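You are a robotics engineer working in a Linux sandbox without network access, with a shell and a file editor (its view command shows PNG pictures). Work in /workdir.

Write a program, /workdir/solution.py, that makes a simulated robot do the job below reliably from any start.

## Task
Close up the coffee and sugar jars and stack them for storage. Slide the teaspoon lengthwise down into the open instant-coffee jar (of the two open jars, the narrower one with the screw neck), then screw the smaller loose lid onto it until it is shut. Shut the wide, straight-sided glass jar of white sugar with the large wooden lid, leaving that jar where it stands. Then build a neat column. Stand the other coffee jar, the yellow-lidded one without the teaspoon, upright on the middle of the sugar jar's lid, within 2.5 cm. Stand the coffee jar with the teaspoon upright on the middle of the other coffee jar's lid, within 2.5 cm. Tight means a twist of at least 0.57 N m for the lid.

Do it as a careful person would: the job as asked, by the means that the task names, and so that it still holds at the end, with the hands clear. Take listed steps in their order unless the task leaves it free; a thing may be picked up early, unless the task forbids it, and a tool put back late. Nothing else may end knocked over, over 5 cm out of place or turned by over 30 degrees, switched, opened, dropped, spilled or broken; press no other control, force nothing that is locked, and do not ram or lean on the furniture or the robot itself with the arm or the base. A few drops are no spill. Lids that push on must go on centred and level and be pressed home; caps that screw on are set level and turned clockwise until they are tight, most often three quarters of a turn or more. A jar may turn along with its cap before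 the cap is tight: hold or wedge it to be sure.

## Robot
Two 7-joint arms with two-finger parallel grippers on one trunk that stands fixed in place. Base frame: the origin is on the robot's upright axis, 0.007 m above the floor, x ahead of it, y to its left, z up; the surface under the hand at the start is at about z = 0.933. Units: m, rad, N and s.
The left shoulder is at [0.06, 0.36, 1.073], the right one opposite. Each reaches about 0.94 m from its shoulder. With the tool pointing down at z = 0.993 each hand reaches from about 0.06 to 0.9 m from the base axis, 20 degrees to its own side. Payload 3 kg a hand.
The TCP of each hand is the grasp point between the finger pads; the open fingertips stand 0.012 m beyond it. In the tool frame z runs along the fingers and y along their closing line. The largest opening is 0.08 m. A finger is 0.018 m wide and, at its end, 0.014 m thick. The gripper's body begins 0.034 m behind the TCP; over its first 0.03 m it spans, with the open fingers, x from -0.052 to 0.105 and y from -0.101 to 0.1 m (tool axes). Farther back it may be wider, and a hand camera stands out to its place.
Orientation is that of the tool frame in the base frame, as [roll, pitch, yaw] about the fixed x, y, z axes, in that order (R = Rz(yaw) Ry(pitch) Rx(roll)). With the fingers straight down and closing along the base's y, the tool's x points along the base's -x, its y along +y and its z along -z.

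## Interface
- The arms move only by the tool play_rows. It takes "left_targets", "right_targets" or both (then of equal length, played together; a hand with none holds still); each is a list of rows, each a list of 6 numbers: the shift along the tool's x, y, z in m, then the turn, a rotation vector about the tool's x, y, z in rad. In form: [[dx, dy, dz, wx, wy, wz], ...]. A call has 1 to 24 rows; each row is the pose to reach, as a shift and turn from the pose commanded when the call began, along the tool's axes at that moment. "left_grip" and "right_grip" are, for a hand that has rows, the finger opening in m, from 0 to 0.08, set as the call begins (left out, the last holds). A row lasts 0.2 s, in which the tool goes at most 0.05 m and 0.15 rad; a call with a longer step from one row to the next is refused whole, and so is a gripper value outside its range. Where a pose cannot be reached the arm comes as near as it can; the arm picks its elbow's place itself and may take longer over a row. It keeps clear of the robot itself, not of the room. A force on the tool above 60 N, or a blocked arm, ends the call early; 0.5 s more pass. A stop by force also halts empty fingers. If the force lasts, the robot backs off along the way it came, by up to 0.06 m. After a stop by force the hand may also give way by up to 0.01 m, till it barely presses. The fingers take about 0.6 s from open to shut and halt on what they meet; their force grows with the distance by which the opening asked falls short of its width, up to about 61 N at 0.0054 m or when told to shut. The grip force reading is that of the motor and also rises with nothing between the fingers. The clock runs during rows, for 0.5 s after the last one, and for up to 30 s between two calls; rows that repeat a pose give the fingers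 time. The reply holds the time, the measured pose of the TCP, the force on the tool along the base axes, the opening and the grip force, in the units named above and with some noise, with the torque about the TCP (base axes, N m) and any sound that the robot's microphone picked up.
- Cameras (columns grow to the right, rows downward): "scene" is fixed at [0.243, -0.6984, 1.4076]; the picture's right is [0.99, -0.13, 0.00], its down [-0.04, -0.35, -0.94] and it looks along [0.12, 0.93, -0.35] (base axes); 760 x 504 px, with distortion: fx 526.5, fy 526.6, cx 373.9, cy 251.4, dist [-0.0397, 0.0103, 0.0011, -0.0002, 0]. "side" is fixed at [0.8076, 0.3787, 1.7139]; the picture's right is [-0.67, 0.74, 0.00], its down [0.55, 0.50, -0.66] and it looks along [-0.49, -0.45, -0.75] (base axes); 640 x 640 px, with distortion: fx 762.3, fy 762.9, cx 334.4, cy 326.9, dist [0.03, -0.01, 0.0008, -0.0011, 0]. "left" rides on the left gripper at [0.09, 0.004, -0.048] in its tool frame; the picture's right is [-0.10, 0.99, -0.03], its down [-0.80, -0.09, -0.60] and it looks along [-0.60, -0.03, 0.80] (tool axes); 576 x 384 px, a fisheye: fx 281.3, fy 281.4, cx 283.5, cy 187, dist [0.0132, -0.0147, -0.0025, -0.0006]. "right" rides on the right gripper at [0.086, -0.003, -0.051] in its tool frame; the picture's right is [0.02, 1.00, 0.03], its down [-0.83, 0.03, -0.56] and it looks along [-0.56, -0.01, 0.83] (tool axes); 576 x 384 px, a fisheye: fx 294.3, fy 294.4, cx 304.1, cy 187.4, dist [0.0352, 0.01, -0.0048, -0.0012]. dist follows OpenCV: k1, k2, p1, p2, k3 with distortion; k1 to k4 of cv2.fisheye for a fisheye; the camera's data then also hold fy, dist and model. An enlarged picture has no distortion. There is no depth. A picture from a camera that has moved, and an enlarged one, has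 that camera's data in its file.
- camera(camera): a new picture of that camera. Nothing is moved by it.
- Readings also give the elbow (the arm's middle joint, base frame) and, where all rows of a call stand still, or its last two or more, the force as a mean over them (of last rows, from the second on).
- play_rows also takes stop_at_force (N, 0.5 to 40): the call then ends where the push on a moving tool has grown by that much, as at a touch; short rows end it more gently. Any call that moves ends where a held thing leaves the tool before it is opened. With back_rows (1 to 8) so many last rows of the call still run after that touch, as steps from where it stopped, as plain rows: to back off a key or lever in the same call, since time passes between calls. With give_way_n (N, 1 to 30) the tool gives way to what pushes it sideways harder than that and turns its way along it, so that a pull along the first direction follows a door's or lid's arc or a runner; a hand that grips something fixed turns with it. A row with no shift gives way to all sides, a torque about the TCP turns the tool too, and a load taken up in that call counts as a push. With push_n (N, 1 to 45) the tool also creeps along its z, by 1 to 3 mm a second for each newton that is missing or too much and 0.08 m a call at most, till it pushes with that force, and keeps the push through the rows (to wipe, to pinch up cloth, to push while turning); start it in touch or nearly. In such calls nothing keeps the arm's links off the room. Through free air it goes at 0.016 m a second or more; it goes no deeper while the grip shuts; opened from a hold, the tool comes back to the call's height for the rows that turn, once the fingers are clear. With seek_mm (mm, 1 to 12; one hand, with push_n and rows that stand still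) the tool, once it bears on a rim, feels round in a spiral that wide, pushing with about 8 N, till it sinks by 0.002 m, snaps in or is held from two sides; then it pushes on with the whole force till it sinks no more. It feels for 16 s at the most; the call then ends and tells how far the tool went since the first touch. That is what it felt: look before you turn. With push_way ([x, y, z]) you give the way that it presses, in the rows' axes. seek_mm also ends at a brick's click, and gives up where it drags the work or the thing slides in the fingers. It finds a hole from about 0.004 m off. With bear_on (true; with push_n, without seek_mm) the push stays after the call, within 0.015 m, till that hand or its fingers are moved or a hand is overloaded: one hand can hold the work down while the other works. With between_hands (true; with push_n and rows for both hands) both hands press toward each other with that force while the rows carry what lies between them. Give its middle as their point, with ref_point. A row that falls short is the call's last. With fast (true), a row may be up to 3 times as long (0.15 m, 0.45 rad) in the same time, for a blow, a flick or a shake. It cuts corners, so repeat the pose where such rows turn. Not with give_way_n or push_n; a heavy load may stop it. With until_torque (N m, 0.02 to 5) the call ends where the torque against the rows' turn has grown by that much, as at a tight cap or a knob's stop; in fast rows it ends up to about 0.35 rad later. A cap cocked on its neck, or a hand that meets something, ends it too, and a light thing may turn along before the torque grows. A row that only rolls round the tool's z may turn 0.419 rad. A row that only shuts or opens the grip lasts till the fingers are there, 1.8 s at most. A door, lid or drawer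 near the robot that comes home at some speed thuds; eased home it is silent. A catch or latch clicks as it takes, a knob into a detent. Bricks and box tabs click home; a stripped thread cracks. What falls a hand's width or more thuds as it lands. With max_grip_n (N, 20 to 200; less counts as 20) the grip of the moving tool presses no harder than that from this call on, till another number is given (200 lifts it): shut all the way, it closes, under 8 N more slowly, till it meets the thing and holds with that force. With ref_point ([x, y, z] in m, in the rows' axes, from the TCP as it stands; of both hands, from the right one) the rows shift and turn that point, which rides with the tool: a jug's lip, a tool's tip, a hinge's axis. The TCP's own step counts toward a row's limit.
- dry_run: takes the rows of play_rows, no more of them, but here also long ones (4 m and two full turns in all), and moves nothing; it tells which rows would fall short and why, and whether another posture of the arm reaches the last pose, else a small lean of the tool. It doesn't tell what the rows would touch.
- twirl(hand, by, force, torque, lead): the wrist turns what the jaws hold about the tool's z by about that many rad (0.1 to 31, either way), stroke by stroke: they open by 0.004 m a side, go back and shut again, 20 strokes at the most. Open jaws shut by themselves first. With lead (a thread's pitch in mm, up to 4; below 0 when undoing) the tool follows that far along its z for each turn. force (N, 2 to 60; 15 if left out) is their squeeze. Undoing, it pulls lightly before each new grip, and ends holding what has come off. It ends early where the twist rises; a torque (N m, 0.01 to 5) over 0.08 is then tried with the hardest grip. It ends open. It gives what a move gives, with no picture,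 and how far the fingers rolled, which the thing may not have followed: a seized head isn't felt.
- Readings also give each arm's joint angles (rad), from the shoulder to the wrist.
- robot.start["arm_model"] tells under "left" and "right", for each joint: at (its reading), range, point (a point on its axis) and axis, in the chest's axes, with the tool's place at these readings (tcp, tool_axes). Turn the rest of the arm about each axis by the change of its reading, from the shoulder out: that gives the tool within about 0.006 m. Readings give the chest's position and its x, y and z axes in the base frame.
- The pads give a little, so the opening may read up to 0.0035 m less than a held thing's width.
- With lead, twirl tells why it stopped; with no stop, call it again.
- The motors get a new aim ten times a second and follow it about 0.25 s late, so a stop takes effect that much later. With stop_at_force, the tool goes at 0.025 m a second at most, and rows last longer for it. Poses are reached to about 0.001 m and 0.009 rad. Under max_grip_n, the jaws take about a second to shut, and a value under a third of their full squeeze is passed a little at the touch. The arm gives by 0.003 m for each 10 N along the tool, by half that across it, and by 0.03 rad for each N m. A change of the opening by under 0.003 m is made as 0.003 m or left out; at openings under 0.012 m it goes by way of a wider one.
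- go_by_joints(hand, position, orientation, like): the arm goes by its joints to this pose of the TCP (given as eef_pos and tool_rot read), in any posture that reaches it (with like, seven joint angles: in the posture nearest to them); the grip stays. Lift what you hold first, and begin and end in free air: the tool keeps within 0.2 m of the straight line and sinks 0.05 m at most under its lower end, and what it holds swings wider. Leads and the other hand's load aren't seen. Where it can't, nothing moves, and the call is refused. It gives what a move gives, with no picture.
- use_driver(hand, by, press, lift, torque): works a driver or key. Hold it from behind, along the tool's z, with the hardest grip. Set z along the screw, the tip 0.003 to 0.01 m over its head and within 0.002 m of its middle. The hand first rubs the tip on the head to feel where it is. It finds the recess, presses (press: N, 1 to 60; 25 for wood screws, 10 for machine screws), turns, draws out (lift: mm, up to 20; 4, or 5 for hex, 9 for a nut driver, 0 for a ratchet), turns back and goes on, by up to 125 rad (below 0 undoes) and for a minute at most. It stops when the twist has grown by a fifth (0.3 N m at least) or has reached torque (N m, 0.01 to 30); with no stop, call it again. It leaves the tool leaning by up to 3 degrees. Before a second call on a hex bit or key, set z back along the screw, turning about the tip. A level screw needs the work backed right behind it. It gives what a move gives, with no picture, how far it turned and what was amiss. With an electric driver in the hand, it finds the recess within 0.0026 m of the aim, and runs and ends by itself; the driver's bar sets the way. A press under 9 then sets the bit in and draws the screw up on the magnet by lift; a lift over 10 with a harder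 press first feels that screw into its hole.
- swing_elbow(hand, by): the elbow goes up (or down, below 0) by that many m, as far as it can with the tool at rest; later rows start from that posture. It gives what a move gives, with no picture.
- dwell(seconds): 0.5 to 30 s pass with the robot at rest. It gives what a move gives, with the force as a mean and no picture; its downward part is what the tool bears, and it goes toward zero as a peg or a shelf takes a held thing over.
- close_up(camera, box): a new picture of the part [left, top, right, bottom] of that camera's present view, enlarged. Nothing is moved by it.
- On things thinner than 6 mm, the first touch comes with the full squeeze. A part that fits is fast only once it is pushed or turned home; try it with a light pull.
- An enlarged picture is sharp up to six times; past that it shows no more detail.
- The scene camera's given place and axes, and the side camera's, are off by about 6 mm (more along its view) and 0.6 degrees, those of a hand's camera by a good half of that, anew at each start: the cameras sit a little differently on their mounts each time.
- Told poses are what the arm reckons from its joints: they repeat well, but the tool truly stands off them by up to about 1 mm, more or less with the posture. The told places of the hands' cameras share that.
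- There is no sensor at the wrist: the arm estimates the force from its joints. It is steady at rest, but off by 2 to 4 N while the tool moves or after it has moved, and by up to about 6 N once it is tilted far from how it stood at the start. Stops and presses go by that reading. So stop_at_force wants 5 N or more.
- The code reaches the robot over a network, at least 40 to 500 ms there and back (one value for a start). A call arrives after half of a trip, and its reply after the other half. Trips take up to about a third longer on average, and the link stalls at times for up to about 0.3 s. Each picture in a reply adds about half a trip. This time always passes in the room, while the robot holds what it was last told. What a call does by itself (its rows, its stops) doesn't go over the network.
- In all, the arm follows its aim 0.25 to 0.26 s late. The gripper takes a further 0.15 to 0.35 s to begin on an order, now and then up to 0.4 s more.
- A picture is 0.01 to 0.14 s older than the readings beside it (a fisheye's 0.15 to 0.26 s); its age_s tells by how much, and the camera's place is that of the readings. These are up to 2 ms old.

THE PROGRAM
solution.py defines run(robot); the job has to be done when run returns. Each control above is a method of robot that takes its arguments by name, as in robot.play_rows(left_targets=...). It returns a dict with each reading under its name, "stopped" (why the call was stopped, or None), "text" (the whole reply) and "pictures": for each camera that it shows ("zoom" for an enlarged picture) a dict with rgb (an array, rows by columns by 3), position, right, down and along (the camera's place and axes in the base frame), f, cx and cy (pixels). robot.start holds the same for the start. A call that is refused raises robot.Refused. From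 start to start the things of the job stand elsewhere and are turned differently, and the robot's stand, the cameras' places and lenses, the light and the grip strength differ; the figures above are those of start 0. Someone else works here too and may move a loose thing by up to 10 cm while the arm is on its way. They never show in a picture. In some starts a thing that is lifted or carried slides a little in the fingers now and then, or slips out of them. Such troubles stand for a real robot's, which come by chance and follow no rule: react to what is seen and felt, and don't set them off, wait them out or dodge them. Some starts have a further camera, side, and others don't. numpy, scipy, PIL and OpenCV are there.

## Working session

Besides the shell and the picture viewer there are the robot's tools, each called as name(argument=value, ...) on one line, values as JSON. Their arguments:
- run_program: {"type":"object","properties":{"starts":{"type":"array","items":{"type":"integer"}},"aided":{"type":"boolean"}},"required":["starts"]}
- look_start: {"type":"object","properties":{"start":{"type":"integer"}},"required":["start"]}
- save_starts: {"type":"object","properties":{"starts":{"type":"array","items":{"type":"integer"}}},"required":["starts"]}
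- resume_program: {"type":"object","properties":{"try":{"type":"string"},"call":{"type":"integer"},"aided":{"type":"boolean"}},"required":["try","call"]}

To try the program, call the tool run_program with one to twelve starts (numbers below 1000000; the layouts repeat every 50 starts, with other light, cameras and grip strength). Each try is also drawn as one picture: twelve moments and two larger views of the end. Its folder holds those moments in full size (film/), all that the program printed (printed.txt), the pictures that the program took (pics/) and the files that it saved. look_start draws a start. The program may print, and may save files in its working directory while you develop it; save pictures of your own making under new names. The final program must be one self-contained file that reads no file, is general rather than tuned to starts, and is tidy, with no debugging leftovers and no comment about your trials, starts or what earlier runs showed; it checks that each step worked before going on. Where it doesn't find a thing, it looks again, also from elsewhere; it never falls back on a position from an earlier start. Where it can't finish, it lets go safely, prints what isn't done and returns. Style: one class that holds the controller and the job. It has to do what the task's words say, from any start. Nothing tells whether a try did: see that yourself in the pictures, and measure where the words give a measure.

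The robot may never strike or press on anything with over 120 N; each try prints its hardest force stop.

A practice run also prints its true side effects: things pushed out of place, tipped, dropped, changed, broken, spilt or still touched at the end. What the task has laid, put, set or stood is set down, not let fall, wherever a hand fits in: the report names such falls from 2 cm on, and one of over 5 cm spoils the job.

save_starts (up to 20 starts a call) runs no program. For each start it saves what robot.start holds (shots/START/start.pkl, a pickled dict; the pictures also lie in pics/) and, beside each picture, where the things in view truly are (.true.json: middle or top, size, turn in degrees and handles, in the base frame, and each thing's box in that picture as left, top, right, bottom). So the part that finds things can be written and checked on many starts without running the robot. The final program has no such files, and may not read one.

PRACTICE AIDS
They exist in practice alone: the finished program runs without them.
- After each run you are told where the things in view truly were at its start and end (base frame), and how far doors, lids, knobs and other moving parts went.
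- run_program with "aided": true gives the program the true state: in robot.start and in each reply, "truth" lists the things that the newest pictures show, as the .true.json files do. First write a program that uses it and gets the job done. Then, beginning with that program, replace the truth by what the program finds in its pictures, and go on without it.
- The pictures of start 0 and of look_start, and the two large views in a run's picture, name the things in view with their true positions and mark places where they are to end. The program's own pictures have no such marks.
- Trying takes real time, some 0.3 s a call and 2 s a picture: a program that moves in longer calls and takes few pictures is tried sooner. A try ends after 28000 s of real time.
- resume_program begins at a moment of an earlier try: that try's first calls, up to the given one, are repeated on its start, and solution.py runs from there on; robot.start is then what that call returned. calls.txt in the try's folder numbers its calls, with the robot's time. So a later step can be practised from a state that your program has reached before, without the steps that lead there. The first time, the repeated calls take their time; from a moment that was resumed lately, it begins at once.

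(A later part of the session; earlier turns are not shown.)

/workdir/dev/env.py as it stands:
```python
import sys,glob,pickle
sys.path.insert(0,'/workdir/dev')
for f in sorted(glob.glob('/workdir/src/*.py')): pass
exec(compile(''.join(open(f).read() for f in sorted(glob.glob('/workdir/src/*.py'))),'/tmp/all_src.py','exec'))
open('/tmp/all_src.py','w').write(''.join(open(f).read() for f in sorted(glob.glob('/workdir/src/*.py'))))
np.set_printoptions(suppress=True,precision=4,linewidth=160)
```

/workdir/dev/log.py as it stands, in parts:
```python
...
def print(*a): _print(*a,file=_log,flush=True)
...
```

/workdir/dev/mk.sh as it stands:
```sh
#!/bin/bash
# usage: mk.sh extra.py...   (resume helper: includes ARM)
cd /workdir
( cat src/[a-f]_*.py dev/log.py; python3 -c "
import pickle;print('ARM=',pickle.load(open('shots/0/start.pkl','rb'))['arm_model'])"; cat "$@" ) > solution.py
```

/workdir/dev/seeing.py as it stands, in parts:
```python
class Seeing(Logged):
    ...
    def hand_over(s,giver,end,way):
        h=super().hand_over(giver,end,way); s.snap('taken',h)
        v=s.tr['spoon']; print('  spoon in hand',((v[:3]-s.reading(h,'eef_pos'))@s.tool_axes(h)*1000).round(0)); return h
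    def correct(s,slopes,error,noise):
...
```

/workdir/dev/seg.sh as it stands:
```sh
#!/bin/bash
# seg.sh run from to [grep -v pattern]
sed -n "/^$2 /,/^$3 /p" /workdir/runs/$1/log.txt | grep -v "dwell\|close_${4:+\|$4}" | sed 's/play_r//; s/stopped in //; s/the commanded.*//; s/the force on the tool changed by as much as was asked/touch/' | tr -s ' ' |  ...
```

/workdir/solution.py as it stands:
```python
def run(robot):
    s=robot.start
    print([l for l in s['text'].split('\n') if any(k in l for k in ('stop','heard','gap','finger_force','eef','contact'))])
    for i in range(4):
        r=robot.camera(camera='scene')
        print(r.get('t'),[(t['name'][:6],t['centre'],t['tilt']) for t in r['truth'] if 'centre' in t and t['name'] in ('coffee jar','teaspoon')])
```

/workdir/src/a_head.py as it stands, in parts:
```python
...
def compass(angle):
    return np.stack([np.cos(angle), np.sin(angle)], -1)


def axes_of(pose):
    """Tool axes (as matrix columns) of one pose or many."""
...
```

```bash
cd /workdir && grep -H "  slide\|left the tool\|lost its firm" runs/03[6-9]*/log.txt runs/04*/log.txt runs/05[0-6]*/log.txt | grep -v "wood\|play_r\|go_by" | sed 's#runs/##; s#/log.txt:##; s/the commanded.*//; s/while.*: a move ended early//' | cut -c1-130
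```

```text
038_start16  slide 40 spoon l [3. 0. 2.] tilt 3 h 0.39
038_start25Trouble 40  (stopped in row 4 (left hand): the held thing left the tool; 
038_start25  slide 119 spoon r [ 1. -6. -0.] tilt 87 h 0.02
038_start28  slide 58 spoon r [-5.  1.  0.] tilt 84 h 0.28
039_start10Trouble 200  (stopped in row 9 (right hand): the held thing left the tool; 
039_start10  slide 295 jar l [ -52.    0. -101.] tilt 0 h 0.18
039_start10  slide 296 jar l [-85.   0. -89.] tilt 0 h 0.18
039_start10  slide 297 jar l [-119.   -0.  -61.] tilt 0 h 0.18
039_start10  slide 298 jar l [-4.  1. -5.] tilt 0 h 0.18
039_start10  slide 318 jar r [-250.    1.  250.] tilt 0 h 0.18
039_start10  slide 319 jar r [ 120. -348.  120.] tilt 0 h 0.18
039_start10  slide 321 jar r [ 13.  -0. -13.] tilt 0 h 0.18
039_start10  slide 322 jar r [ 5. -0. -5.] tilt 0 h 0.18
040_start27Trouble 140  (stopped in row 6 (left hand): the held thing left the tool; 
040_start29  slide 421 jar l [-4. -1. -1.] tilt 2 h 0.37
040_start30  slide 88 spoon l [-4. -1. -0.] tilt 94 h 0.27
040_start30Trouble 280  (stopped in row 4 (right hand): the held thing left the tool; 
040_start30  slide 360 jar r [0. 6. 0.] tilt 0 h 0.35
040_start31  slide 356 jar l [-1.  5.  0.] tilt 0 h 0.34
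040_start36  slide 52 spoon r [4. 1. 6.] tilt 49 h 0.33
040_start36Trouble 271  (stopped in row 4 (right hand): the held thing left the tool; 
040_start36Trouble 346  (stopped in row 5 (left hand): the held thing left the tool; 
040_start37  slide 362 jar l [-1.  4. -2.] tilt 1 h 0.34
040_start37  slide 363 jar l [-0.  4. -0.] tilt 0 h 0.34
040_start39Trouble 68 while putting the teaspoon into the coffee jar: the right arm was stopped (stopped (right hand): the held th
040_start39  slide 143 spoon r [-5.  1.  1.] tilt 90 h 0.24
044_start1  slide 55 spoon r [-3. -0.  2.] tilt 67 h 0.33
044_start1Trouble 134  (stopped in row 6 (left hand): the held thing left the tool; 
044_start1Trouble 360  (stopped in row 6 (right hand): the held thing left the tool; 
044_start2Trouble 326  (stopped in row 6 (left hand): the held thing left the tool; 
044_start5  slide 436 jar l [-1.  4.  0.] tilt 0 h 0.35
044_start72  slide 53 spoon r [-4. -0.  1.] tilt 3 h 0.39
044_start73  slide 84 spoon l [ 4. -1.  0.] tilt 105 h 0.28
044_start73Trouble 95  (stopped in row 8 (left hand): the held thing left the tool; 
044_start75Trouble 53  (stopped in row 6 (left hand): the held thing left the tool; 
044_start75  slide 149 spoon l [ 0. -5.  4.] tilt 88 h 0.25
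044_start75  slide 150 spoon l [-0. -4.  0.] tilt 86 h 0.25
044_start75  slide 156 spoon r [ 5. -1. -0.] tilt 89 h 0.29
044_start75  slide 171 spoon r [ 5. -0. -1.] tilt 87 h 0.02
044_start76Trouble 372  (stopped in row 5 (right hand): the held thing left the tool; 
044_start76Trouble 432  (stopped in row 12 (left hand): the held thing left the tool; 
044_start77  slide 51 spoon r [ 3. -0.  3.] tilt 3 h 0.37
044_start77Trouble 192  (stopped in row 8 (left hand): the held thing left the tool; 
050_start124  slide 54 spoon r [-4. -0.  1.] tilt 3 h 0.32
050_start124Trouble 332 while standing the jar with the teaspoon on top: the left hand has lost its firm hold
050_start80  slide 54 spoon l [-4. -0.  1.] tilt 66 h 0.33
050_start80Trouble 167  (stopped in row 6 (left hand): the held thing left the tool; 
050_start82  slide 76 spoon l [-3.  0. -1.] tilt 97 h 0.27
050_start83Trouble 327 while standing the jar with the teaspoon on top: the left hand has lost its firm hold
050_start83Trouble 366 while standing the jar with the teaspoon on top: the left hand has lost its firm hold
050_start87Trouble 55  (stopped in row 6 (right hand): the held thing left the tool; 
050_start87Trouble 323 while standing the jar with the teaspoon on top: the left hand has lost its firm hold
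056_start221  slide 331 jar l [ 4.  1. -1.] tilt 0 h 0.38
056_start312Trouble 110 while setting the cap on that jar: the left hand has lost its firm hold
```

resume_program(try="062_start431", call=316, aided=true)

```text
start 431: the program ran to its end; ended at 689 s after 4 calls; force stops 0; side effects: coffee jar is still touched; picture: runs/066_start431/film.png
truly, at the start (base frame, m): teaspoon middle [0.395, 0.031, 0.951], turned -118.0 degrees; coffee jar top [0.421, 0.164, 0.948], turned -173.0 degrees; coffee jar middle [0.421, 0.164, 1.026], turned -173.0 degrees; glass storage jar middle [0.53, -0.138, 1.026], turned 120.0 degrees; coffee jar middle [0.564, 0.007, 1.026], turned -108.0 degrees; lid middle [0.296, -0.168, 0.957], turned -93.0 degrees; lid middle [0.564, 0.007, 1.098], turned -108.0 degrees; spray bottle trigger middle [0.697, -0.51, 1.169], turned to -0.0 degrees (shut 0.0, open 20.0); saucer middle [0.506, -0.31, 0.954], turned -126.0 degrees
truly, at the end (base frame, m): coffee jar middle [0.393, 0.346, 1.026], turned 15.0 degrees; glass storage jar middle [0.53, -0.138, 1.026], turned 120.0 degrees; coffee jar middle [0.563, 0.007, 1.061], turned -108.0 degrees; lid middle [0.53, -0.138, 1.111], turned -92.0 degrees; lid middle [0.564, 0.007, 1.133], turned -108.0 degrees; lid middle [0.393, 0.346, 1.098], turned 120.0 degrees; saucer middle [0.506, -0.31, 0.954], turned -126.0 degrees; badly stained scouring sponge middle [0.708, 0.385, 0.964]; woven bamboo tray middle [0.897, -0.261, 0.984], turned -76.0 degrees
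truly, parts that move: spray bottle trigger turns from 0 (shut) to 20 (open) degrees: -0 at the start, -0 to -0 on the way, -0 at the end
['left_eef_pos: [0.3598, 0.4998, 1.3943]', 'left_contact_force: [-2.4, 0.2, 0.5]', 'left_finger_gap: 0.0494', 'left_finger_force: 0.1', 'right_eef_pos: [0.5582, 0.0098, 1.0462]', 'right_contact_force: [2.7, 2.4, -2.6]', 'right_finger_gap: 0.0725', 'right_finger_force: 41.0']
None [('coffee', [0.393, 0.346, 1.026], 0), ('coffee', [0.563, 0.007, 1.061], 0)]
None [('coffee', [0.393, 0.346, 1.026], 0), ('coffee', [0.563, 0.007, 1.061], 0)]
None [('coffee', [0.393, 0.346, 1.026], 0), ('coffee', [0.563, 0.007, 1.061], 0)]
None [('coffee', [0.393, 0.346, 1.026], 0), ('coffee', [0.563, 0.007, 1.061], 0)]
```

```bash
cd /workdir && dev/seg.sh 050_start124 327 333 "spoon\|cap" | cut -c1-140; dev/seg.sh 050_start83 322 327 "spoon\|cap"| cut -c1-140;  dev/seg.sh 050_start87 318 323 "spoon\|cap"| cut -c1-140; grep -h ^END runs/050*/log.txt | sed 's/.*\] //'
```

```text
327 612s l [0.557 0.266 1.0787] h300 t90 F[ 0. 0.2 -5. ] Tz -0.07 g 0.0712 
 ~ jar [0.562 0.257 1.096] yaw -15 tilt 1 z [1.013 1.179] in l [17. 0. 10.]
328 616s l [0.5569 0.2659 1.0486] h300 t90 F[-2.2 1.6 -6.2] Tz -0.16 g 0.0712 
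 ~ jar [0.562 0.257 1.066] yaw -15 tilt 1 z [0.983 1.148] in l [17. 0. 10.]
329 621s l [0.5569 0.2653 1.0167] h300 t90 F[-0.9 0.8 -7.2] Tz -0.16 g 0.0712 
 ~ jar [0.562 0.257 1.034] yaw -15 tilt 1 z [0.951 1.117] in l [17. -0. 10.]
330 625s l [0.5569 0.2656 0.9966] h300 t90 F[-0.4 0.3 -4.7] Tz -0.12 g 0.0712 STOP row 16 (left hand): touch; 
 ~ jar [0.562 0.257 1.014] yaw -15 tilt 1 z [0.931 1.096] in l [17. -0. 10.]
331 626s l [0.5571 0.2657 0.9968] h300 t90 F[ 1.5 -1.8 -0.6] Tz -0.15 g 0.0762 
 ~ jar [0.562 0.26 1.013] yaw -17 tilt 0 z [0.931 1.094] in l [16. -1. 7.]
332 627s l [0.5563 0.2653 0.9964] h300 t90 F[ 0.2 -1.5 -1.4] Tz -0.18 g 0.08 
322 712s l [0.4348 0.4052 0.9977] h300 t90 F[ 0.9 -0.8 1.3] Tz -0.01 g 0.073 
 ~ jar [0.438 0.4 1.012] yaw -160 tilt 0 z [0.931 1.094] in l [14. -0. 6.]
323 714s l [0.4351 0.4056 1.0326] h300 t90 F[ 1.8 -1. -3.7] Tz -0.08 g 0.072 
 ~ jar [0.438 0.4 1.048] yaw -162 tilt 0 z [0.966 1.13 ] in l [15. 0. 6.]
324 718s l [0.4352 0.4054 1.0092] h300 t90 F[ 1.4 -1.5 -0.6] Tz 0.1 g 0.072 
 ~ jar [0.438 0.4 1.025] yaw -162 tilt 0 z [0.943 1.106] in l [16. 0. 6.]
325 721s l [0.4357 0.4059 0.9969] h300 t90 F[ 1.8 -1.4 -0.3] Tz 0.04 g 0.072 STOP row 11 (left hand): touch; 
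 ~ jar [0.439 0.4 1.012] yaw -162 tilt 0 z [0.931 1.094] in l [15. 0. 7.]
326 723s l [0.4349 0.4051 0.997 ] h300 t90 F[ 2.3 -0.2 2.7] Tz 0.02 g 0.077 
 ~ jar [0.438 0.4 1.012] yaw -162 tilt 0 z [0.931 1.094] in l [15. -0. 6.]
327 724s l [0.4349 0.4051 0.997 ] h300 t90 F[ 2.2 -0.3 2.8] Tz 0.03 g 0.08 
318 630s l [0.2802 0.3616 1.0938] h240 t90 F[ 2.1 0.6 -5.5] Tz -0.15 g 0.0729 
 ~ jar [0.277 0.356 1.109] yaw 158 tilt 1 z [1.027 1.191] in l [15. -0. 6.]
319 634s l [0.2805 0.3617 1.0637] h240 t90 F[ 2.7 -0.6 -5.6] Tz -0.28 g 0.0729 
 ~ jar [0.277 0.356 1.079] yaw 158 tilt 1 z [0.997 1.161] in l [15. 0. 7.]
320 639s l [0.2799 0.3621 1.0318] h240 t90 F[ 2.2 0.2 -5.3] Tz -0.09 g 0.0729 
 ~ jar [0.277 0.357 1.047] yaw 158 tilt 1 z [0.965 1.129] in l [15. -0. 6.]
321 643s l [0.2803 0.362 1.0129] h240 t90 F[ 2.2 0.8 -6.9] Tz -0.14 g 0.0729 STOP row 15 (left hand): touch; 
 ~ jar [0.277 0.357 1.029] yaw 158 tilt 1 z [0.947 1.111] in l [16. 0. 6.]
322 644s l [0.2804 0.362 1.0129] h240 t90 F[ 2.3 0.7 -3.2] Tz -0.13 g 0.078 
 ~ jar [0.277 0.357 1.028] yaw 158 tilt 0 z [0.947 1.11 ] in l [15. 0. 6.]
323 645s l [0.2803 0.362 1.0129] h240 t90 F[ 2.3 0.7 -3.2] Tz -0.13 g 0.078 
 c0:0 j0:0 f50:0 j90:68 j90:0
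 c0:0 j0:-2 f25:0 j90:0
 c0:0 j0:0 f90:0 j90:0
 c0:0 j-0:-653 j0:-3 f90:0 f90:0 j90:-4
 j90:0 c0:0 j0:0 f90:0 j90:0
 c0:0 j0:0 f90:0 j90:0
 j90:0 c0:0 j0:0 f90:0 j90:70 j90:76 j90:0
 c0:0 j0:0 f90:-3 j90:0
0 
 c0:0 j0:0 f90:0 j90:0
 c0:0 j0:0 f90:0 j90:42 j90:0
 c0:0 j0:0 f90:0 j90:0
```

```bash
cd /workdir && grep -h "spoon in hand" runs/04*/log.txt runs/05[0-6]*/log.txt | sed 's/  spoon in hand//' | tr -s ' ' | tr '\n' ' '; echo; dev/seg.sh 040_start39 50 68 "plan\|fit" | cut -c1-150; dev/mk.sh dev/seeing.py
```

```text
 [-1. 1. 63.]  [-1. -3. 65.]  [-1. -1. 66.]  [ 1. 0. 62.]  [ 2. 1. 65.]  [-1. 0. 65.]  [-2. -0. 63.]  [-2. -1. 65.]  [ 3. 0. 59.]  [-1. -0. 66.]  [-2. -1. 65.]  [-1. -1. 64.]  [ 2. -0. 64.]  [-1. 1. 61.]  [-0. 0. 58.]  [-1. 0. 65.]  [-2. 0. 65.]  [-1. 0. 65.]  [-1. 0. 66.]  [ 1. -0. 61.]  [-0. 0. 64.]  [-2. -0. 65.]  [ 5. 8. 66.]  [-1. -0. 67.]  [ 0. 0. 62.]  [-1. 0. 62.]  [ 1. -0. 66.]  [-3. -0. 66.]  [-2. 0. 62.]  [-2. 0. 65.]  [-1. 0. 66.]  [-0. -0. 59.]  [ 1. 0. 66.]  [ 1. 0. 65.]  [-2. -0. 66.]  [-1. -0. 66.]  [-2. -0. 67.]  [-1. 0. 64.]  [-2. 1. 65.]  [-2. 1. 66.]  [-1. -1. 66.]  [ 2. -1. 65.]  [-1. 0. 68.]  [-2. 0. 64.]  [-0. 0. 63.]  [-2. 0. 63.]  [-1. -0. 66.]  [-2. 1. 65.] 
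50 88s l [ 0.3393 -0.0504 1.0125] h398 t17 F[ 0.7 0.2 -2. ] Tz -0.26 g 0.0065 
 ~ spoon [ 0.32 -0.066 1.005] yaw -142 tilt 0 z [0.998 1.012] in l [-26. 0. -0.]
51 91s l [ 0.3393 -0.0509 1.3507] h398 t17 F[ 0.3 1. -2.2] Tz -0.08 g 0.0065 
 ~ spoon [ 0.32 -0.066 1.343] yaw -143 tilt 0 z [1.336 1.35 ] in l [-26. 0. 0.]
52 go_by_joints REFUSED it found no way there; nothing moved {'hand': 'left', 'position': [0.4434775457908369, -0.10672463859851006, 1.350759343515621
53 94s go_by_ l [ 0.346 -0.0936 1.2958] h455 t0 F[-0.4 -0.7 0.6] Tz -0.29 g 0.0065 
 ~ spoon [ 0.347 -0.119 1.295] yaw -81 tilt 24 z [1.265 1.326] in l [-25. -1. 1.]
54 96s go_by_ l [ 0.3718 -0.1194 1.3021] h524 t37 F[-1.9 -2.6 1.4] Tz -0.34 g 0.0065 
 ~ spoon [ 0.387 -0.134 1.289] yaw -28 tilt 39 z [1.257 1.322] in l [-25. -1. 2.]
55 98s go_by_ l [ 0.4435 -0.1065 1.3512] h570 t82 F[-1.8 -2.3 2.1] Tz -0.24 g 0.0065 
 ~ spoon [ 0.444 -0.106 1.327] yaw 28 tilt 65 z [1.26 1.393] in l [-24. 0. 3.]
56 101s go_by_ r [ 0.3694 -0.15 1.4472] h210 t-25 F[0.7 0.1 0.4] Tz -0.2 g 0.0799 
 ~ spoon [ 0.445 -0.106 1.326] yaw 28 tilt 65 z [1.26 1.393] in l [-25. -0. 2.]
57 103s r [ 0.3682 -0.1497 1.4472] h210 t-25 F[ 0.9 -0.3 0.4] Tz -0.16 g 0.0356 
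58 105s l [ 0.4435 -0.1067 1.2876] h210 t82 F[-1.2 -2.1 4.2] Tz -0.23 g 0.0065 | r [ 0.3684 -0.1498 1.4471] h210 t-25 F[ 1.1 -0.3 0.4] Tz -0.16 g 0.03
 ~ spoon [ 0.445 -0.106 1.263] yaw 28 tilt 65 z [1.197 1.329] in l [-25. -0. 2.]
59 108s r [ 0.4203 -0.12 1.3209] h210 t-25 F[0. 0.7 1. ] Tz -0.18 g 0.0356 
60 109s r [ 0.4202 -0.1199 1.3209] h210 t-25 F[-0.5 1.6 1. ] Tz -0.17 g 0.0086 
 ~ spoon [ 0.445 -0.107 1.263] yaw 28 tilt 65 z [1.196 1.329] in l [-24. -1. 2.] in r [-1. -1. 64.]
61 110s l [ 0.4436 -0.1068 1.2873] h210 t82 F[-0.5 -2.5 4.6] Tz -0.37 g 0.0115 | r [ 0.4204 -0.1201 1.3208] h210 t-25 F[0.1 0.6 1. ] Tz -0.19 g 0.0086
62 112s l [ 0.4437 -0.1068 1.2873] h210 t82 F[-0.7 -2.7 4.5] Tz -0.38 g 0.0353 | r [ 0.4203 -0.1201 1.3209] h210 t-25 F[0.1 0.6 1. ] Tz -0.17 g 0.0086
63 114s l [ 0.5293 -0.0565 1.301 ] h210 t82 F[-3. -3.2 2.2] Tz -0.38 g 0.0353 
65 0s camera 
 spoon in hand [-1. -1. 64.]
66 118s go_by_ l [0.5434 0.2589 1.3459] h215 t30 F[-1.9 -1.6 2.8] Tz -0.06 g 0.0353 
67 120s go_by_ l [0.3003 0.6202 1.3901] h209 t0 F[ 0.1 -1. 0.5] Tz -0.17 g 0.0353 
 ~ spoon [ 0.444 -0.107 1.262] yaw 28 tilt 65 z [1.196 1.329] in r [-1. -0. 65.]
 68 heard: thud
68 123s go_by_ r [0.4105 0.0064 1.3383] h302 t-1 F[ 1. -0.3 -0.8] Tz -0.06 g 0.0 STOP stopped (right hand): the held thing left the tool; 
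```

run_program(starts=[405,411], aided=true)

```text
start 405: the program ran to its end; ended at 842 s after 426 calls; force stops 0; side effects: none; picture: runs/067_start405/film.png
truly, at the start (base frame, m): teaspoon middle [0.322, 0.064, 0.949], turned -75.0 degrees; coffee jar top [0.407, 0.081, 0.946], turned 81.0 degrees; coffee jar middle [0.407, 0.081, 1.024], turned 81.0 degrees; glass storage jar middle [0.426, -0.167, 1.024], turned 22.0 degrees; coffee jar middle [0.543, -0.092, 1.024], turned -178.0 degrees; lid middle [0.289, -0.224, 0.955], turned -91.0 degrees; lid middle [0.543, -0.092, 1.096], turned -178.0 degrees; spray bottle trigger middle [0.711, -0.542, 1.167], turned to -0.0 degrees (shut 0.0, open 20.0)
truly, at the end (base frame, m): teaspoon middle [0.426, -0.165, 1.355], turned 54.0 degrees; coffee jar top [0.425, -0.169, 1.292], turned -98.0 degrees; coffee jar middle [0.425, -0.169, 1.37], turned -98.0 degrees; glass storage jar middle [0.427, -0.168, 1.024], turned 22.0 degrees; coffee jar middle [0.426, -0.168, 1.203], turned -175.0 degrees; lid middle [0.427, -0.168, 1.109], turned -90.0 degrees; lid middle [0.426, -0.168, 1.275], turned -175.0 degrees; enamel mug middle [0.286, -0.548, 0.982], turned -41.0 degrees
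truly, parts that move: spray bottle trigger turns from 0 (shut) to 20 (open) degrees: -0 at the start, -0 to -0 on the way, -0 at the end
  shift 41 jar [0.34 0.4 ]
  slide 112 spoon l [-6. -1.  1.] tilt 98 h 0.27
  slide 148 cap l [0. 1. 4.] tilt 0 h 0.28
  slide 402 jar l [4. 1. 0.] tilt 0 h 0.38
The job is done.
END 426 caught True wood [0, 0, 85] full [-1, 0, 94] jar [-1, -1, 167] cap [0, 0, 72] spoon [1, 4, -15] [161, 161]  j90:0 c0:0 j0:0 f90:-12 j90:0

start 411: the program ran to its end; ended at 1085 s after 513 calls; force stops 0; side effects: none; picture: runs/067_start411/film.png
truly, at the start (base frame, m): teaspoon middle [0.537, -0.001, 0.946], turned -28.0 degrees; coffee jar top [0.612, 0.175, 0.943], turned -125.0 degrees; coffee jar middle [0.612, 0.175, 1.021], turned -125.0 degrees; glass storage jar middle [0.697, -0.255, 1.021], turned 123.0 degrees; coffee jar middle [0.801, 0.097, 1.021], turned -91.0 degrees; lid middle [0.597, -0.121, 0.952], turned -79.0 degrees; lid middle [0.801, 0.097, 1.093], turned -91.0 degrees; lid middle [0.759, 0.265, 0.952], turned -88.0 degrees
truly, at the end (base frame, m): teaspoon middle [0.702, -0.261, 1.352], turned -74.0 degrees; coffee jar top [0.7, -0.258, 1.289], turned 135.0 degrees; coffee jar middle [0.7, -0.258, 1.367], turned 135.0 degrees; glass storage jar middle [0.697, -0.255, 1.021], turned 123.0 degrees; coffee jar middle [0.7, -0.258, 1.2], turned -136.0 degrees; lid middle [0.697, -0.255, 1.106], turned -78.0 degrees; lid middle [0.7, -0.258, 1.272], turned -136.0 degrees; lid middle [0.7, -0.258, 1.439], turned -169.0 degrees
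truly, parts that move: spray bottle trigger turns from 0 (shut) to 20 (open) degrees: -0 at the start, -0 to -0 on the way, -0 at the end
  moved 50 spoon [30. 55.  1.] yaw 2 tilt 18 hands [0.69, 0.03]
Trouble 54 while putting the teaspoon into the coffee jar: the fingers missed the teaspoon
  survey 86 7 wo 0.36/0.05 ca 0.66/0.19 fu 0.44/0.08 su 0.42/0.16 ja 0.22/0.04 sp 1.00/0.28 []
  there? 102 spoon False [ -3.8   0.7 -25.7] q 0.20 true err -1.2 -0.6 3.6 yaw -1.4
  there? 114 spoon False [ -2.8  -0.4 -22.9] q 0.16 true err -0.6 -0.5 3.6 yaw -1.5
  there? 126 spoon False [ -3.9   0.2 -22.9] q 0.21 true err -0.4 -0.6 3.4 yaw -1.7
  there? 138 spoon False [ -2.7  -1.1 -25.7] q 0.22 true err -0.4 -0.6 3.4 yaw -1.7
  there? 150 spoon False [ -4.5   0.7 -20. ] q 0.20 true err -0.4 -0.6 3.5 yaw -1.5
  there? 162 spoon False [ -3.9   0.2 -17.1] q 0.19 true err -0.4 -0.6 3.5 yaw -1.7
  drag 303 [0.56 0.  ]
Trouble 407 while standing the full coffee jar on the sugar jar: the left hand has lost its firm hold
The job is done.
END 513 caught True wood [0, 0, 85] full [3, -3, 94] jar [0, 0, 167] cap [0, 0, 72] spoon [2, -3, -15] [178, 149]  c0:0 j0:0 f90:56 f90:-8 j90:-5
```

```bash
cd /workdir && cat > dev/t_sl.py <<'E'
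exec(open('/workdir/dev/env.py').read())
for f in sorted(glob.glob('runs/0[3-7][0-9]*/log.txt')):
    if int(f[5:8])<36: continue
    H={}; last=None
    for l in open(f):
        for m in re.finditer(r'(\w) \[([^\]]*?)\] h(-?\d+) t(-?\d+) F\[.*?\] Tz \S+ g ([\d.]+)',l):
            H[m[1]]=(np.r_[np.array(m[2].split(),float),np.radians([int(m[3]),int(m[4])])],float(m[5])); n=l.split()[0]
        m=re.match(r'\s+~ spoon \[(.*?)\] yaw (-?\d+) tilt (\d+).* in (\w) \[(.*?)\]$',l)
        if m and l.count(' in ')==1 and m[4] in H and H[m[4]][1]<0.012:
            c=np.array(m[5].split(),float); y,t=np.radians([int(m[2]),int(m[3])])
            if c[2]<50: last=None; continue
            w=np.r_[np.cos(t)*compass(y),-np.sin(t)]@axes_of(H[m[4]][0]); e=c-66*w
            if last is not None and np.linalg.norm((e-last[0])[[0,2]])>3: print(f[5:-8],n,'end',last[0][[0,2]].round(),'->',e[[0,2]].round(),'mid',last[1][[0,2]],'->',c[[0,2]])
            last=(e,c)
        elif '~ spoon' in l: last=None
E
python dev/t_sl.py; dev/seg.sh 067_start411 46 54 "plan" | cut -c1-150; dev/seg.sh 067_start411 396 407 "plan\|spoon" | cut -c1-130 | head -8
```

```text
036_start11 52 end [-1.  1.] -> [46. 21.] mid [-1. 67.] -> [-1. 67.]
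036_start11 56 end [46. 21.] -> [-2.  1.] mid [-1. 67.] -> [-1. 67.]
036_start11 57 end [-2.  1.] -> [22.  4.] mid [-1. 67.] -> [-1. 66.]
036_start11 60 end [22.  4.] -> [-1.  0.] mid [-1. 66.] -> [-1. 66.]
036_start13 56 end [-1.  1.] -> [47. 22.] mid [-1. 67.] -> [-0. 68.]
036_start13 64 end [47. 21.] -> [-1.  1.] mid [-0. 67.] -> [-1. 67.]
036_start14 65 end [21.  5.] -> [-2.  1.] mid [-2. 67.] -> [-2. 67.]
036_start15 58 end [-2.  0.] -> [45. 20.] mid [-2. 66.] -> [-2. 66.]
036_start15 63 end [45. 20.] -> [21.  4.] mid [-2. 66.] -> [-2. 66.]
036_start15 68 end [21.  4.] -> [-1.  1.] mid [-2. 66.] -> [-1. 67.]
036_start17 67 end [21.  3.] -> [-2.  0.] mid [-3. 65.] -> [-2. 66.]
036_start19 57 end [45. 22.] -> [-1.  1.] mid [-2. 68.] -> [-1. 67.]
036_start19 58 end [-1.  1.] -> [44. 21.] mid [-1. 67.] -> [-3. 67.]
036_start19 61 end [44. 21.] -> [-3.  1.] mid [-3. 67.] -> [-3. 67.]
038_start11 52 end [-2.  0.] -> [46. 20.] mid [-2. 66.] -> [-1. 66.]
038_start11 56 end [45. 20.] -> [-3.  1.] mid [-2. 66.] -> [-1. 67.]
038_start11 57 end [-3.  1.] -> [22.  4.] mid [-1. 67.] -> [-1. 66.]
038_start11 60 end [22.  4.] -> [-1.  0.] mid [-1. 66.] -> [-1. 66.]
038_start15 59 end [-2.  0.] -> [45. 20.] mid [-2. 66.] -> [-2. 66.]
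038_start15 64 end [46. 19.] -> [20.  3.] mid [-1. 65.] -> [-3. 65.]
038_start15 69 end [21.  3.] -> [-2. -1.] mid [-2. 65.] -> [-2. 65.]
038_start16 55 end [-3. -4.] -> [25. -0.] mid [-1. 62.] -> [-0. 61.]
038_start16 60 end [25. -0.] -> [ 4. -5.] mid [-0. 61.] -> [-1. 61.]
038_start16 61 end [ 4. -5.] -> [25.  1.] mid [-1. 61.] -> [-0. 62.]
038_start16 66 end [24. -0.] -> [ 2. -4.] mid [-1. 61.] -> [-0. 62.]
038_start20 53 end [-4. -2.] -> [47. 21.] mid [-3. 64.] -> [-1. 66.]
038_start20 57 end [47. 21.] -> [24.  5.] mid [-1. 66.] -> [-1. 66.]
038_start20 60 end [24.  5.] -> [0. 1.] mid [-1. 66.] -> [-1. 67.]
038_start21 60 end [23.  5.] -> [-1.  0.] mid [-1. 67.] -> [-1. 66.]
038_start23 63 end [18.  5.] -> [-2.  1.] mid [-3. 67.] -> [-3. 67.]
038_start24 54 end [-1. -1.] -> [45. 19.] mid [-1. 65.] -> [-2. 65.]
038_start24 58 end [45. 19.] -> [-3. -1.] mid [-2. 65.] -> [-1. 65.]
038_start24 59 end [-3. -1.] -> [23.  3.] mid [-1. 65.] -> [-1. 65.]
038_start24 62 end [23.  3.] -> [-0. -1.] mid [-1. 65.] -> [-0. 65.]
038_start25 107 end [-11.   2.] -> [46. 19.] mid [-1. 67.] -> [-0. 66.]
038_start25 114 end [44. 18.] -> [-0.  0.] mid [-1. 66.] -> [-1. 66.]
038_start25 120 end [1. 0.] -> [ 6. 15.] mid [-0. 66.] -> [ 4. 81.]
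038_start26 55 end [-18.   4.] -> [3. 0.] mid [ 2. 66.] -> [ 3. 66.]
038_start28 62 end [-0. -1.] -> [-11.  -1.] mid [-5. 65.] -> [-5. 65.]
040_start27 72 end [-3. -2.] -> [48. 19.] mid [-1. 64.] -> [-0. 64.]
040_start27 77 end [47. 19.] -> [24.  2.] mid [-1. 64.] -> [-1. 63.]
040_start27 81 end [24.  2.] -> [ 0. -2.] mid [-1. 63.] -> [-1. 64.]
040_start27 87 end [ 0. -3.] -> [19. 14.] mid [-1. 63.] -> [11. 80.]
040_start29 187 end [20.  4.] -> [-0.  0.] mid [-1. 66.] -> [-0. 66.]
040_start30 83 end [-1.  0.] -> [23.  3.] mid [-1. 66.] -> [-1. 65.]
040_start30 88 end [23.  4.] -> [11.  2.] mid [-1. 66.] -> [-5. 66.]
040_start30 92 end [11.  2.] -> [ 2. -1.] mid [-5. 66.] -> [-5. 65.]
040_start31 70 end [-4. -3.] -> [28.  3.] mid [ 1. 63.] -> [ 1. 63.]
040_start31 79 end [27.  1.] -> [ 4. -4.] mid [ 1. 62.] -> [ 1. 62.]
040_start33 67 end [-2. -1.] -> [23.  2.] mid [-2. 65.] -> [-0. 64.]
040_start33 71 end [22.  3.] -> [ 6. -2.] mid [-1. 65.] -> [-1. 64.]
040_start33 72 end [ 6. -2.] -> [23.  2.] mid [-1. 64.] -> [-0. 64.]
040_start33 76 end [23.  3.] -> [-1. -2.] mid [-0. 65.] -> [-1. 64.]
040_start34 68 end [-3. -2.] -> [20.  1.] mid [-3. 64.] -> [-3. 63.]
040_start34 77 end [21.  1.] -> [-3. -2.] mid [-2. 63.] -> [-3. 64.]
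040_start35 143 end [21.  4.] -> [25.  4.] mid [-2. 66.] -> [-0. 65.]
040_start35 144 end [25.  4.] -> [22.  4.] mid [-0. 65.] -> [-1. 66.]
040_start35 147 end [23.  4.] -> [-0. -1.] mid [-0. 66.] -> [-0. 65.]
040_start36 65 end [-7. -5.] -> [36.  1.] mid [ 3. 60.] -> [ 4. 59.]
040_start36 74 end [35.  1.] -> [12. -5.] mid [ 4. 59.] -> [ 3. 60.]
040_start37 80 end [22.  4.] -> [ 0. -1.] mid [-2. 66.] -> [-1. 65.]
040_start38 68 end [-2. -2.] -> [22.  2.] mid [-2. 64.] -> [-2. 64.]
040_start38 76 end [22.  2.] -> [-0. -3.] mid [-1. 64.] -> [-0. 63.]
040_start39 143 end [ 2. -2.] -> [-2. -1.] mid [ 2. 64.] -> [-3. 65.]
040_start39 144 end [-2. -1.] -> [ 2. -0.] mid [-3. 65.] -> [-3. 65.]
040_start39 148 end [-2. -1.] -> [-6.  0.] mid [-4. 65.] -> [-4. 66.]
044_start1 76 end [24.  1.] -> [ 0. -4.] mid [-2. 62.] -> [-2. 62.]
044_start2 62 end [-9. -7.] -> [53. 19.] mid [-0. 58.] -> [-0. 58.]
044_start2 66 end [52. 19.] -> [ 8. -7.] mid [-1. 58.] -> [-0. 58.]
044_start2 67 end [ 8. -7.] -> [31. -0.] mid [-0. 58.] -> [-0. 58.]
044_start2 71 end [30. -0.] -> [ 8. -8.] mid [-1. 58.] -> [-1. 57.]
044_start3 72 end [46. 19.] -> [-3. -1.] mid [-1. 65.] -> [-2. 65.]
044_start3 73 end [-3. -1.] -> [23.  4.] mid [-2. 65.] -> [-2. 65.]
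044_start3 76 end [23.  4.] -> [-3. -1.] mid [-2. 65.] -> [-3. 65.]
044_start5 101 end [-2. -1.] -> [21.  3.] mid [-2. 65.] -> [-2. 65.]
044_start5 111 end [23.  3.] -> [-2. -1.] mid [-1. 65.] -> [-2. 65.]
044_start70 67 end [-1. -1.] -> [23.  3.] mid [-1. 65.] -> [-1. 65.]
044_start70 72 end [24.  3.] -> [-1. -1.] mid [-0. 65.] -> [-1. 65.]
044_start70 73 end [-1. -1.] -> [23.  4.] mid [-1. 65.] -> [-1. 66.]
044_start70 78 end [24.  4.] -> [ 0. -1.] mid [-0. 66.] -> [-1. 65.]
044_start71 76 end [21.  3.] -> [-2.  0.] mid [-2. 65.] -> [-2. 66.]
044_start72 75 end [ 1. -5.] -> [-4. -5.] mid [-1. 61.] -> [-1. 61.]
044_start73 84 end [-2. -2.] -> [32.  4.] mid [-0. 64.] -> [ 4. 64.]
044_start73 89 end [32.  4.] -> [28.  4.] mid [ 4. 64.] -> [ 2. 65.]
044_start73 94 end [28.  4.] -> [3. 0.] mid [ 2. 65.] -> [ 3. 66.]
044_start74 73 end [45. 19.] -> [-3. -1.] mid [-2. 65.] -> [-2. 65.]
044_start74 74 end [-3. -1.] -> [22.  3.] mid [-2. 65.] -> [-1. 65.]
044_start74 77 end [22.  3.] -> [-1. -1.] mid [-1. 65.] -> [-1. 65.]
044_start75 156 end [-18.   4.] -> [36.  4.] mid [ 6. 66.] -> [11. 65.]
044_start75 160 end [37.  5.] -> [3. 1.] mid [12. 66.] -> [11. 66.]
044_start75 162 end [3. 1.] -> [8. 3.] mid [11. 66.] -> [11. 66.]
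044_start75 163 end [8. 3.] -> [36.  4.] mid [11. 66.] -> [12. 66.]
044_start75 166 end [36.  4.] -> [8. 0.] mid [12. 66.] -> [11. 66.]
044_start75 171 end [8. 0.] -> [14. -1.] mid [11. 66.] -> [16. 65.]
044_start75 172 end [14. -1.] -> [11. 15.] mid [16. 65.] -> [14. 81.]
044_start76 71 end [46. 22.] -> [21.  5.] mid [-1. 68.] -> [-2. 67.]
044_start76 76 end [21.  5.] -> [-2.  1.] mid [-2. 67.] -> [-2. 67.]
044_start77 70 end [26.  2.] -> [-0. -4.] mid [-1. 62.] -> [-0. 62.]
044_start77 71 end [-0. -4.] -> [28.  1.] mid [-0. 62.] -> [ 1. 61.]
044_start77 76 end [27.  2.] -> [ 3. -4.] mid [-0. 62.] -> [-0. 62.]
050_start124 67 end [-2. -3.] -> [49. 19.] mid [-0. 63.] -> [ 0. 63.]
050_start124 71 end [49. 19.] -> [-4. -4.] mid [ 0. 63.] -> [ 0. 62.]
050_start124 72 end [-4. -4.] -> [26.  2.] mid [ 0. 62.] -> [ 0. 63.]
050_start124 75 end [26.  1.] -> [ 3. -3.] mid [-0. 62.] -> [ 1. 63.]
050_start79 149 end [-3.  0.] -> [20.  4.] mid [-3. 66.] -> [-3. 66.]
050_start79 154 end [20.  4.] -> [-3. -1.] mid [-3. 66.] -> [-3. 65.]
050_start79 155 end [-3. -1.] -> [22.  3.] mid [-3. 65.] -> [-2. 65.]
050_start79 160 end [20.  4.] -> [-3. -1.] mid [-3. 66.] -> [-3. 65.]
050_start80 72 end [44. 15.] -> [-4. -5.] mid [-3. 61.] -> [-2. 61.]
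050_start80 73 end [-4. -5.] -> [22. -1.] mid [-2. 61.] -> [-2. 61.]
050_start80 76 end [22. -1.] -> [-1. -4.] mid [-2. 61.] -> [-2. 62.]
050_start80 81 end [-1. -5.] -> [22.  0.] mid [-2. 61.] -> [-2. 62.]
050_start80 85 end [22. -1.] -> [ 3. -4.] mid [-2. 61.] -> [-2. 62.]
050_start80 86 end [ 3. -4.] -> [16. -1.] mid [-2. 62.] -> [-2. 62.]
050_start80 87 end [16. -1.] -> [45. 16.] mid [-2. 62.] -> [-3. 61.]
050_start80 90 end [46. 16.] -> [-1. -5.] mid [-2. 61.] -> [-2. 61.]
050_start81 78 end [20.  3.] -> [-3.  0.] mid [-4. 65.] -> [-3. 66.]
050_start82 76 end [46. 20.] -> [14.  2.] mid [-1. 66.] -> [-5. 65.]
050_start82 80 end [13.  3.] -> [-0.  0.] mid [-5. 66.] -> [-5. 66.]
050_start83 68 end [-5. -6.] -> [27. -1.] mid [-0. 60.] -> [-0. 59.]
050_start83 77 end [28. -1.] -> [ 5. -7.] mid [ 1. 59.] -> [ 0. 59.]
050_start84 80 end [-1.  0.] -> [-6.  1.] mid [-4. 66.] -> [-3. 67.]
050_start87 92 end [-2. -1.] -> [21.  4.] mid [-2. 65.] -> [-2. 66.]
050_start87 102 end [21.  4.] -> [-2.  0.] mid [-2. 66.] -> [-2. 66.]
050_start87 107 end [-2.  0.] -> [2. 0.] mid [-2. 66.] -> [ 0. 66.]
050_start88 74 end [23.  4.] -> [-1.  0.] mid [-0. 66.] -> [-1. 66.]
056_start129 74 end [-1.  1.] -> [22.  5.] mid [-1. 67.] -> [-1. 67.]
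056_start129 84 end [23.  4.] -> [-2.  1.] mid [-1. 66.] -> [-2. 67.]
056_start204 67 end [-1. -1.] -> [46. 19.] mid [-1. 65.] -> [-1. 65.]
056_start204 71 end [46. 19.] -> [-3. -1.] mid [-1. 65.] -> [-1. 65.]
056_start204 72 end [-3. -1.] -> [23.  3.] mid [-1. 65.] -> [-1. 65.]
056_start204 76 end [23.  3.] -> [-1. -1.] mid [-1. 65.] -> [-1. 65.]
056_start221 110 end [-3. -1.] -> [24.  4.] mid [-1. 65.] -> [-1. 65.]
056_start221 115 end [23.  3.] -> [20.  2.] mid [-2. 64.] -> [-3. 64.]
056_start221 120 end [19.  3.] -> [-3. -1.] mid [-4. 65.] -> [-3. 65.]
056_start223 68 end [-2.  0.] -> [21.  3.] mid [-2. 66.] -> [-2. 65.]
056_start223 74 end [20.  4.] -> [4. 0.] mid [-3. 66.] -> [-3. 66.]
056_start223 75 end [4. 0.] -> [20.  4.] mid [-3. 66.] -> [-3. 66.]
056_start223 79 end [20.  3.] -> [-2. -1.] mid [-3. 65.] -> [-2. 65.]
056_start230 69 end [47. 20.] -> [-2.  0.] mid [-0. 66.] -> [-2. 66.]
056_start230 70 end [-2.  0.] -> [47. 20.] mid [-2. 66.] -> [-0. 66.]
056_start230 73 end [47. 20.] -> [-0.  1.] mid [-0. 66.] -> [-0. 67.]
056_start238 68 end [-1.  3.] -> [22.  7.] mid [-1. 69.] -> [-1. 69.]
056_start238 76 end [22.  6.] -> [-1.  3.] mid [-1. 68.] -> [-1. 69.]
056_start304 68 end [-2. -1.] -> [45. 20.] mid [-2. 65.] -> [-2. 66.]
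056_start304 73 end [45. 18.] -> [-4. -1.] mid [-2. 64.] -> [-2. 65.]
056_start304 74 end [-4. -1.] -> [19.  5.] mid [-2. 65.] -> [-4. 67.]
056_start304 77 end [19.  5.] -> [-2.  0.] mid [-4. 67.] -> [-3. 66.]
056_start304 81 end [-3.  1.] -> [1. 1.] mid [-3. 67.] -> [-1. 67.]
056_start312 77 end [ 1. -3.] -> [-2. -4.] mid [-0. 63.] -> [-0. 62.]
056_start313 77 end [46. 18.] -> [22.  1.] mid [-1. 64.] -> [-2. 63.]
056_start313 80 end [22.  1.] -> [-2. -2.] mid [-2. 63.] -> [-2. 64.]
056_start69 72 end [22.  4.] -> [6. 0.] mid [-1. 66.] -> [-1. 66.]
056_start69 73 end [6. 0.] -> [22.  4.] mid [-1. 66.] -> [-1. 66.]
056_start69 77 end [22.  4.] -> [-1.  0.] mid [-1. 66.] -> [-1. 66.]
056_start85 74 end [20.  4.] -> [-3.  0.] mid [-3. 66.] -> [-3. 66.]
056_start85 78 end [-4.  0.] -> [-1.  0.] mid [-4. 66.] -> [-2. 66.]
067_start405 105 end [-2. -1.] -> [21.  4.] mid [-2. 65.] -> [-2. 66.]
067_start405 110 end [22.  3.] -> [ 1. -1.] mid [-1. 65.] -> [-2. 65.]
067_start405 112 end [-0. -1.] -> [12.  3.] mid [-2. 65.] -> [-8. 66.]
067_start405 116 end [11.  3.] -> [-6.  0.] mid [-8. 66.] -> [-9. 66.]
067_start411 194 end [-6.  0.] -> [46. 19.] mid [-1. 66.] -> [-1. 66.]
067_start411 198 end [46. 19.] -> [-5.  0.] mid [-1. 66.] -> [-1. 66.]
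067_start411 199 end [-5.  0.] -> [21.  4.] mid [-1. 66.] -> [-2. 66.]
067_start411 202 end [21.  4.] -> [-2.  0.] mid [-2. 66.] -> [-2. 66.]
46 91s r [0.5187 0.0086 1.2396] h332 t0 F[-0.4 1.2 -0.4] Tz 0.16 g 0.0349 
47 95s r [0.5187 0.0081 1.0116] h332 t0 F[-0.5 0.9 1.1] Tz 0.2 g 0.0349 
 fit spoon [ 1.1 -0.2 0. ] q 0.36
 there? 49 spoon True [ 1.1 -0.2 0. ] q 0.36 true err -0.6 -0.0 0.7 yaw 0.4
50 99s r [0.5185 0.009 0.9636] h332 t0 F[0. 0.3 1.4] Tz 0.18 g 0.0349 
 moved 50 spoon [30. 55. 1.] yaw 2 tilt 18 hands [0.69, 0.03]
 ~ spoon [0.567 0.054 0.947] yaw -26 tilt 18 z [0.935 0.958] in r [ 22. -62. 17.]
51 102s r [0.5186 0.0086 0.9515] h332 t0 F[-0.4 -0.3 0.8] Tz 0.16 g 0.0349 STOP row 13 (right hand): touch; 
52 103s r [0.5187 0.0084 0.9526] h332 t0 F[-0.3 0.3 -0.1] Tz 0.18 g 0.0349 
53 105s r [0.5187 0.0084 0.9527] h332 t0 F[-0.4 0.6 -0.1] Tz 0.18 g 0.0 
54 107s r [0.5187 0.0083 0.9526] h332 t0 F[-0.3 0.5 -0.2] Tz 0.19 g 0.0349 
396 822s l [0.7334 0.0574 1.0804] h30 t90 F[1.1 1.7 3.8] Tz 0.42 g 0.0797 
397 826s l [0.7336 0.0572 1.0062] h30 t90 F[1.8 0.7 1.9] Tz 0.41 g 0.0797 
398 830s l [0.7937 0.0925 1.0062] h30 t90 F[-0.1 1.5 1. ] Tz 0.43 g 0.0797 
399 832s l [0.7936 0.0924 1.0064] h30 t90 F[-0.4 1.2 1.2] Tz 0.44 g 0.0743 
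400 835s l [0.7941 0.0928 1.0414] h30 t90 F[ 1. 3.4 -4.7] Tz 0.12 g 0.0781 
 ~ full [0.802 0.097 1.045] yaw -91 tilt 1 z [0.963 1.127] in l [4. 0. 9.]
401 839s l [0.7943 0.092 1.0172] h30 t90 F[ 0.9 2. -1.8] Tz 0.24 g 0.0781 
 ~ full [0.802 0.096 1.021] yaw -91 tilt 1 z [0.939 1.103] in l [4. 0. 9.]
```

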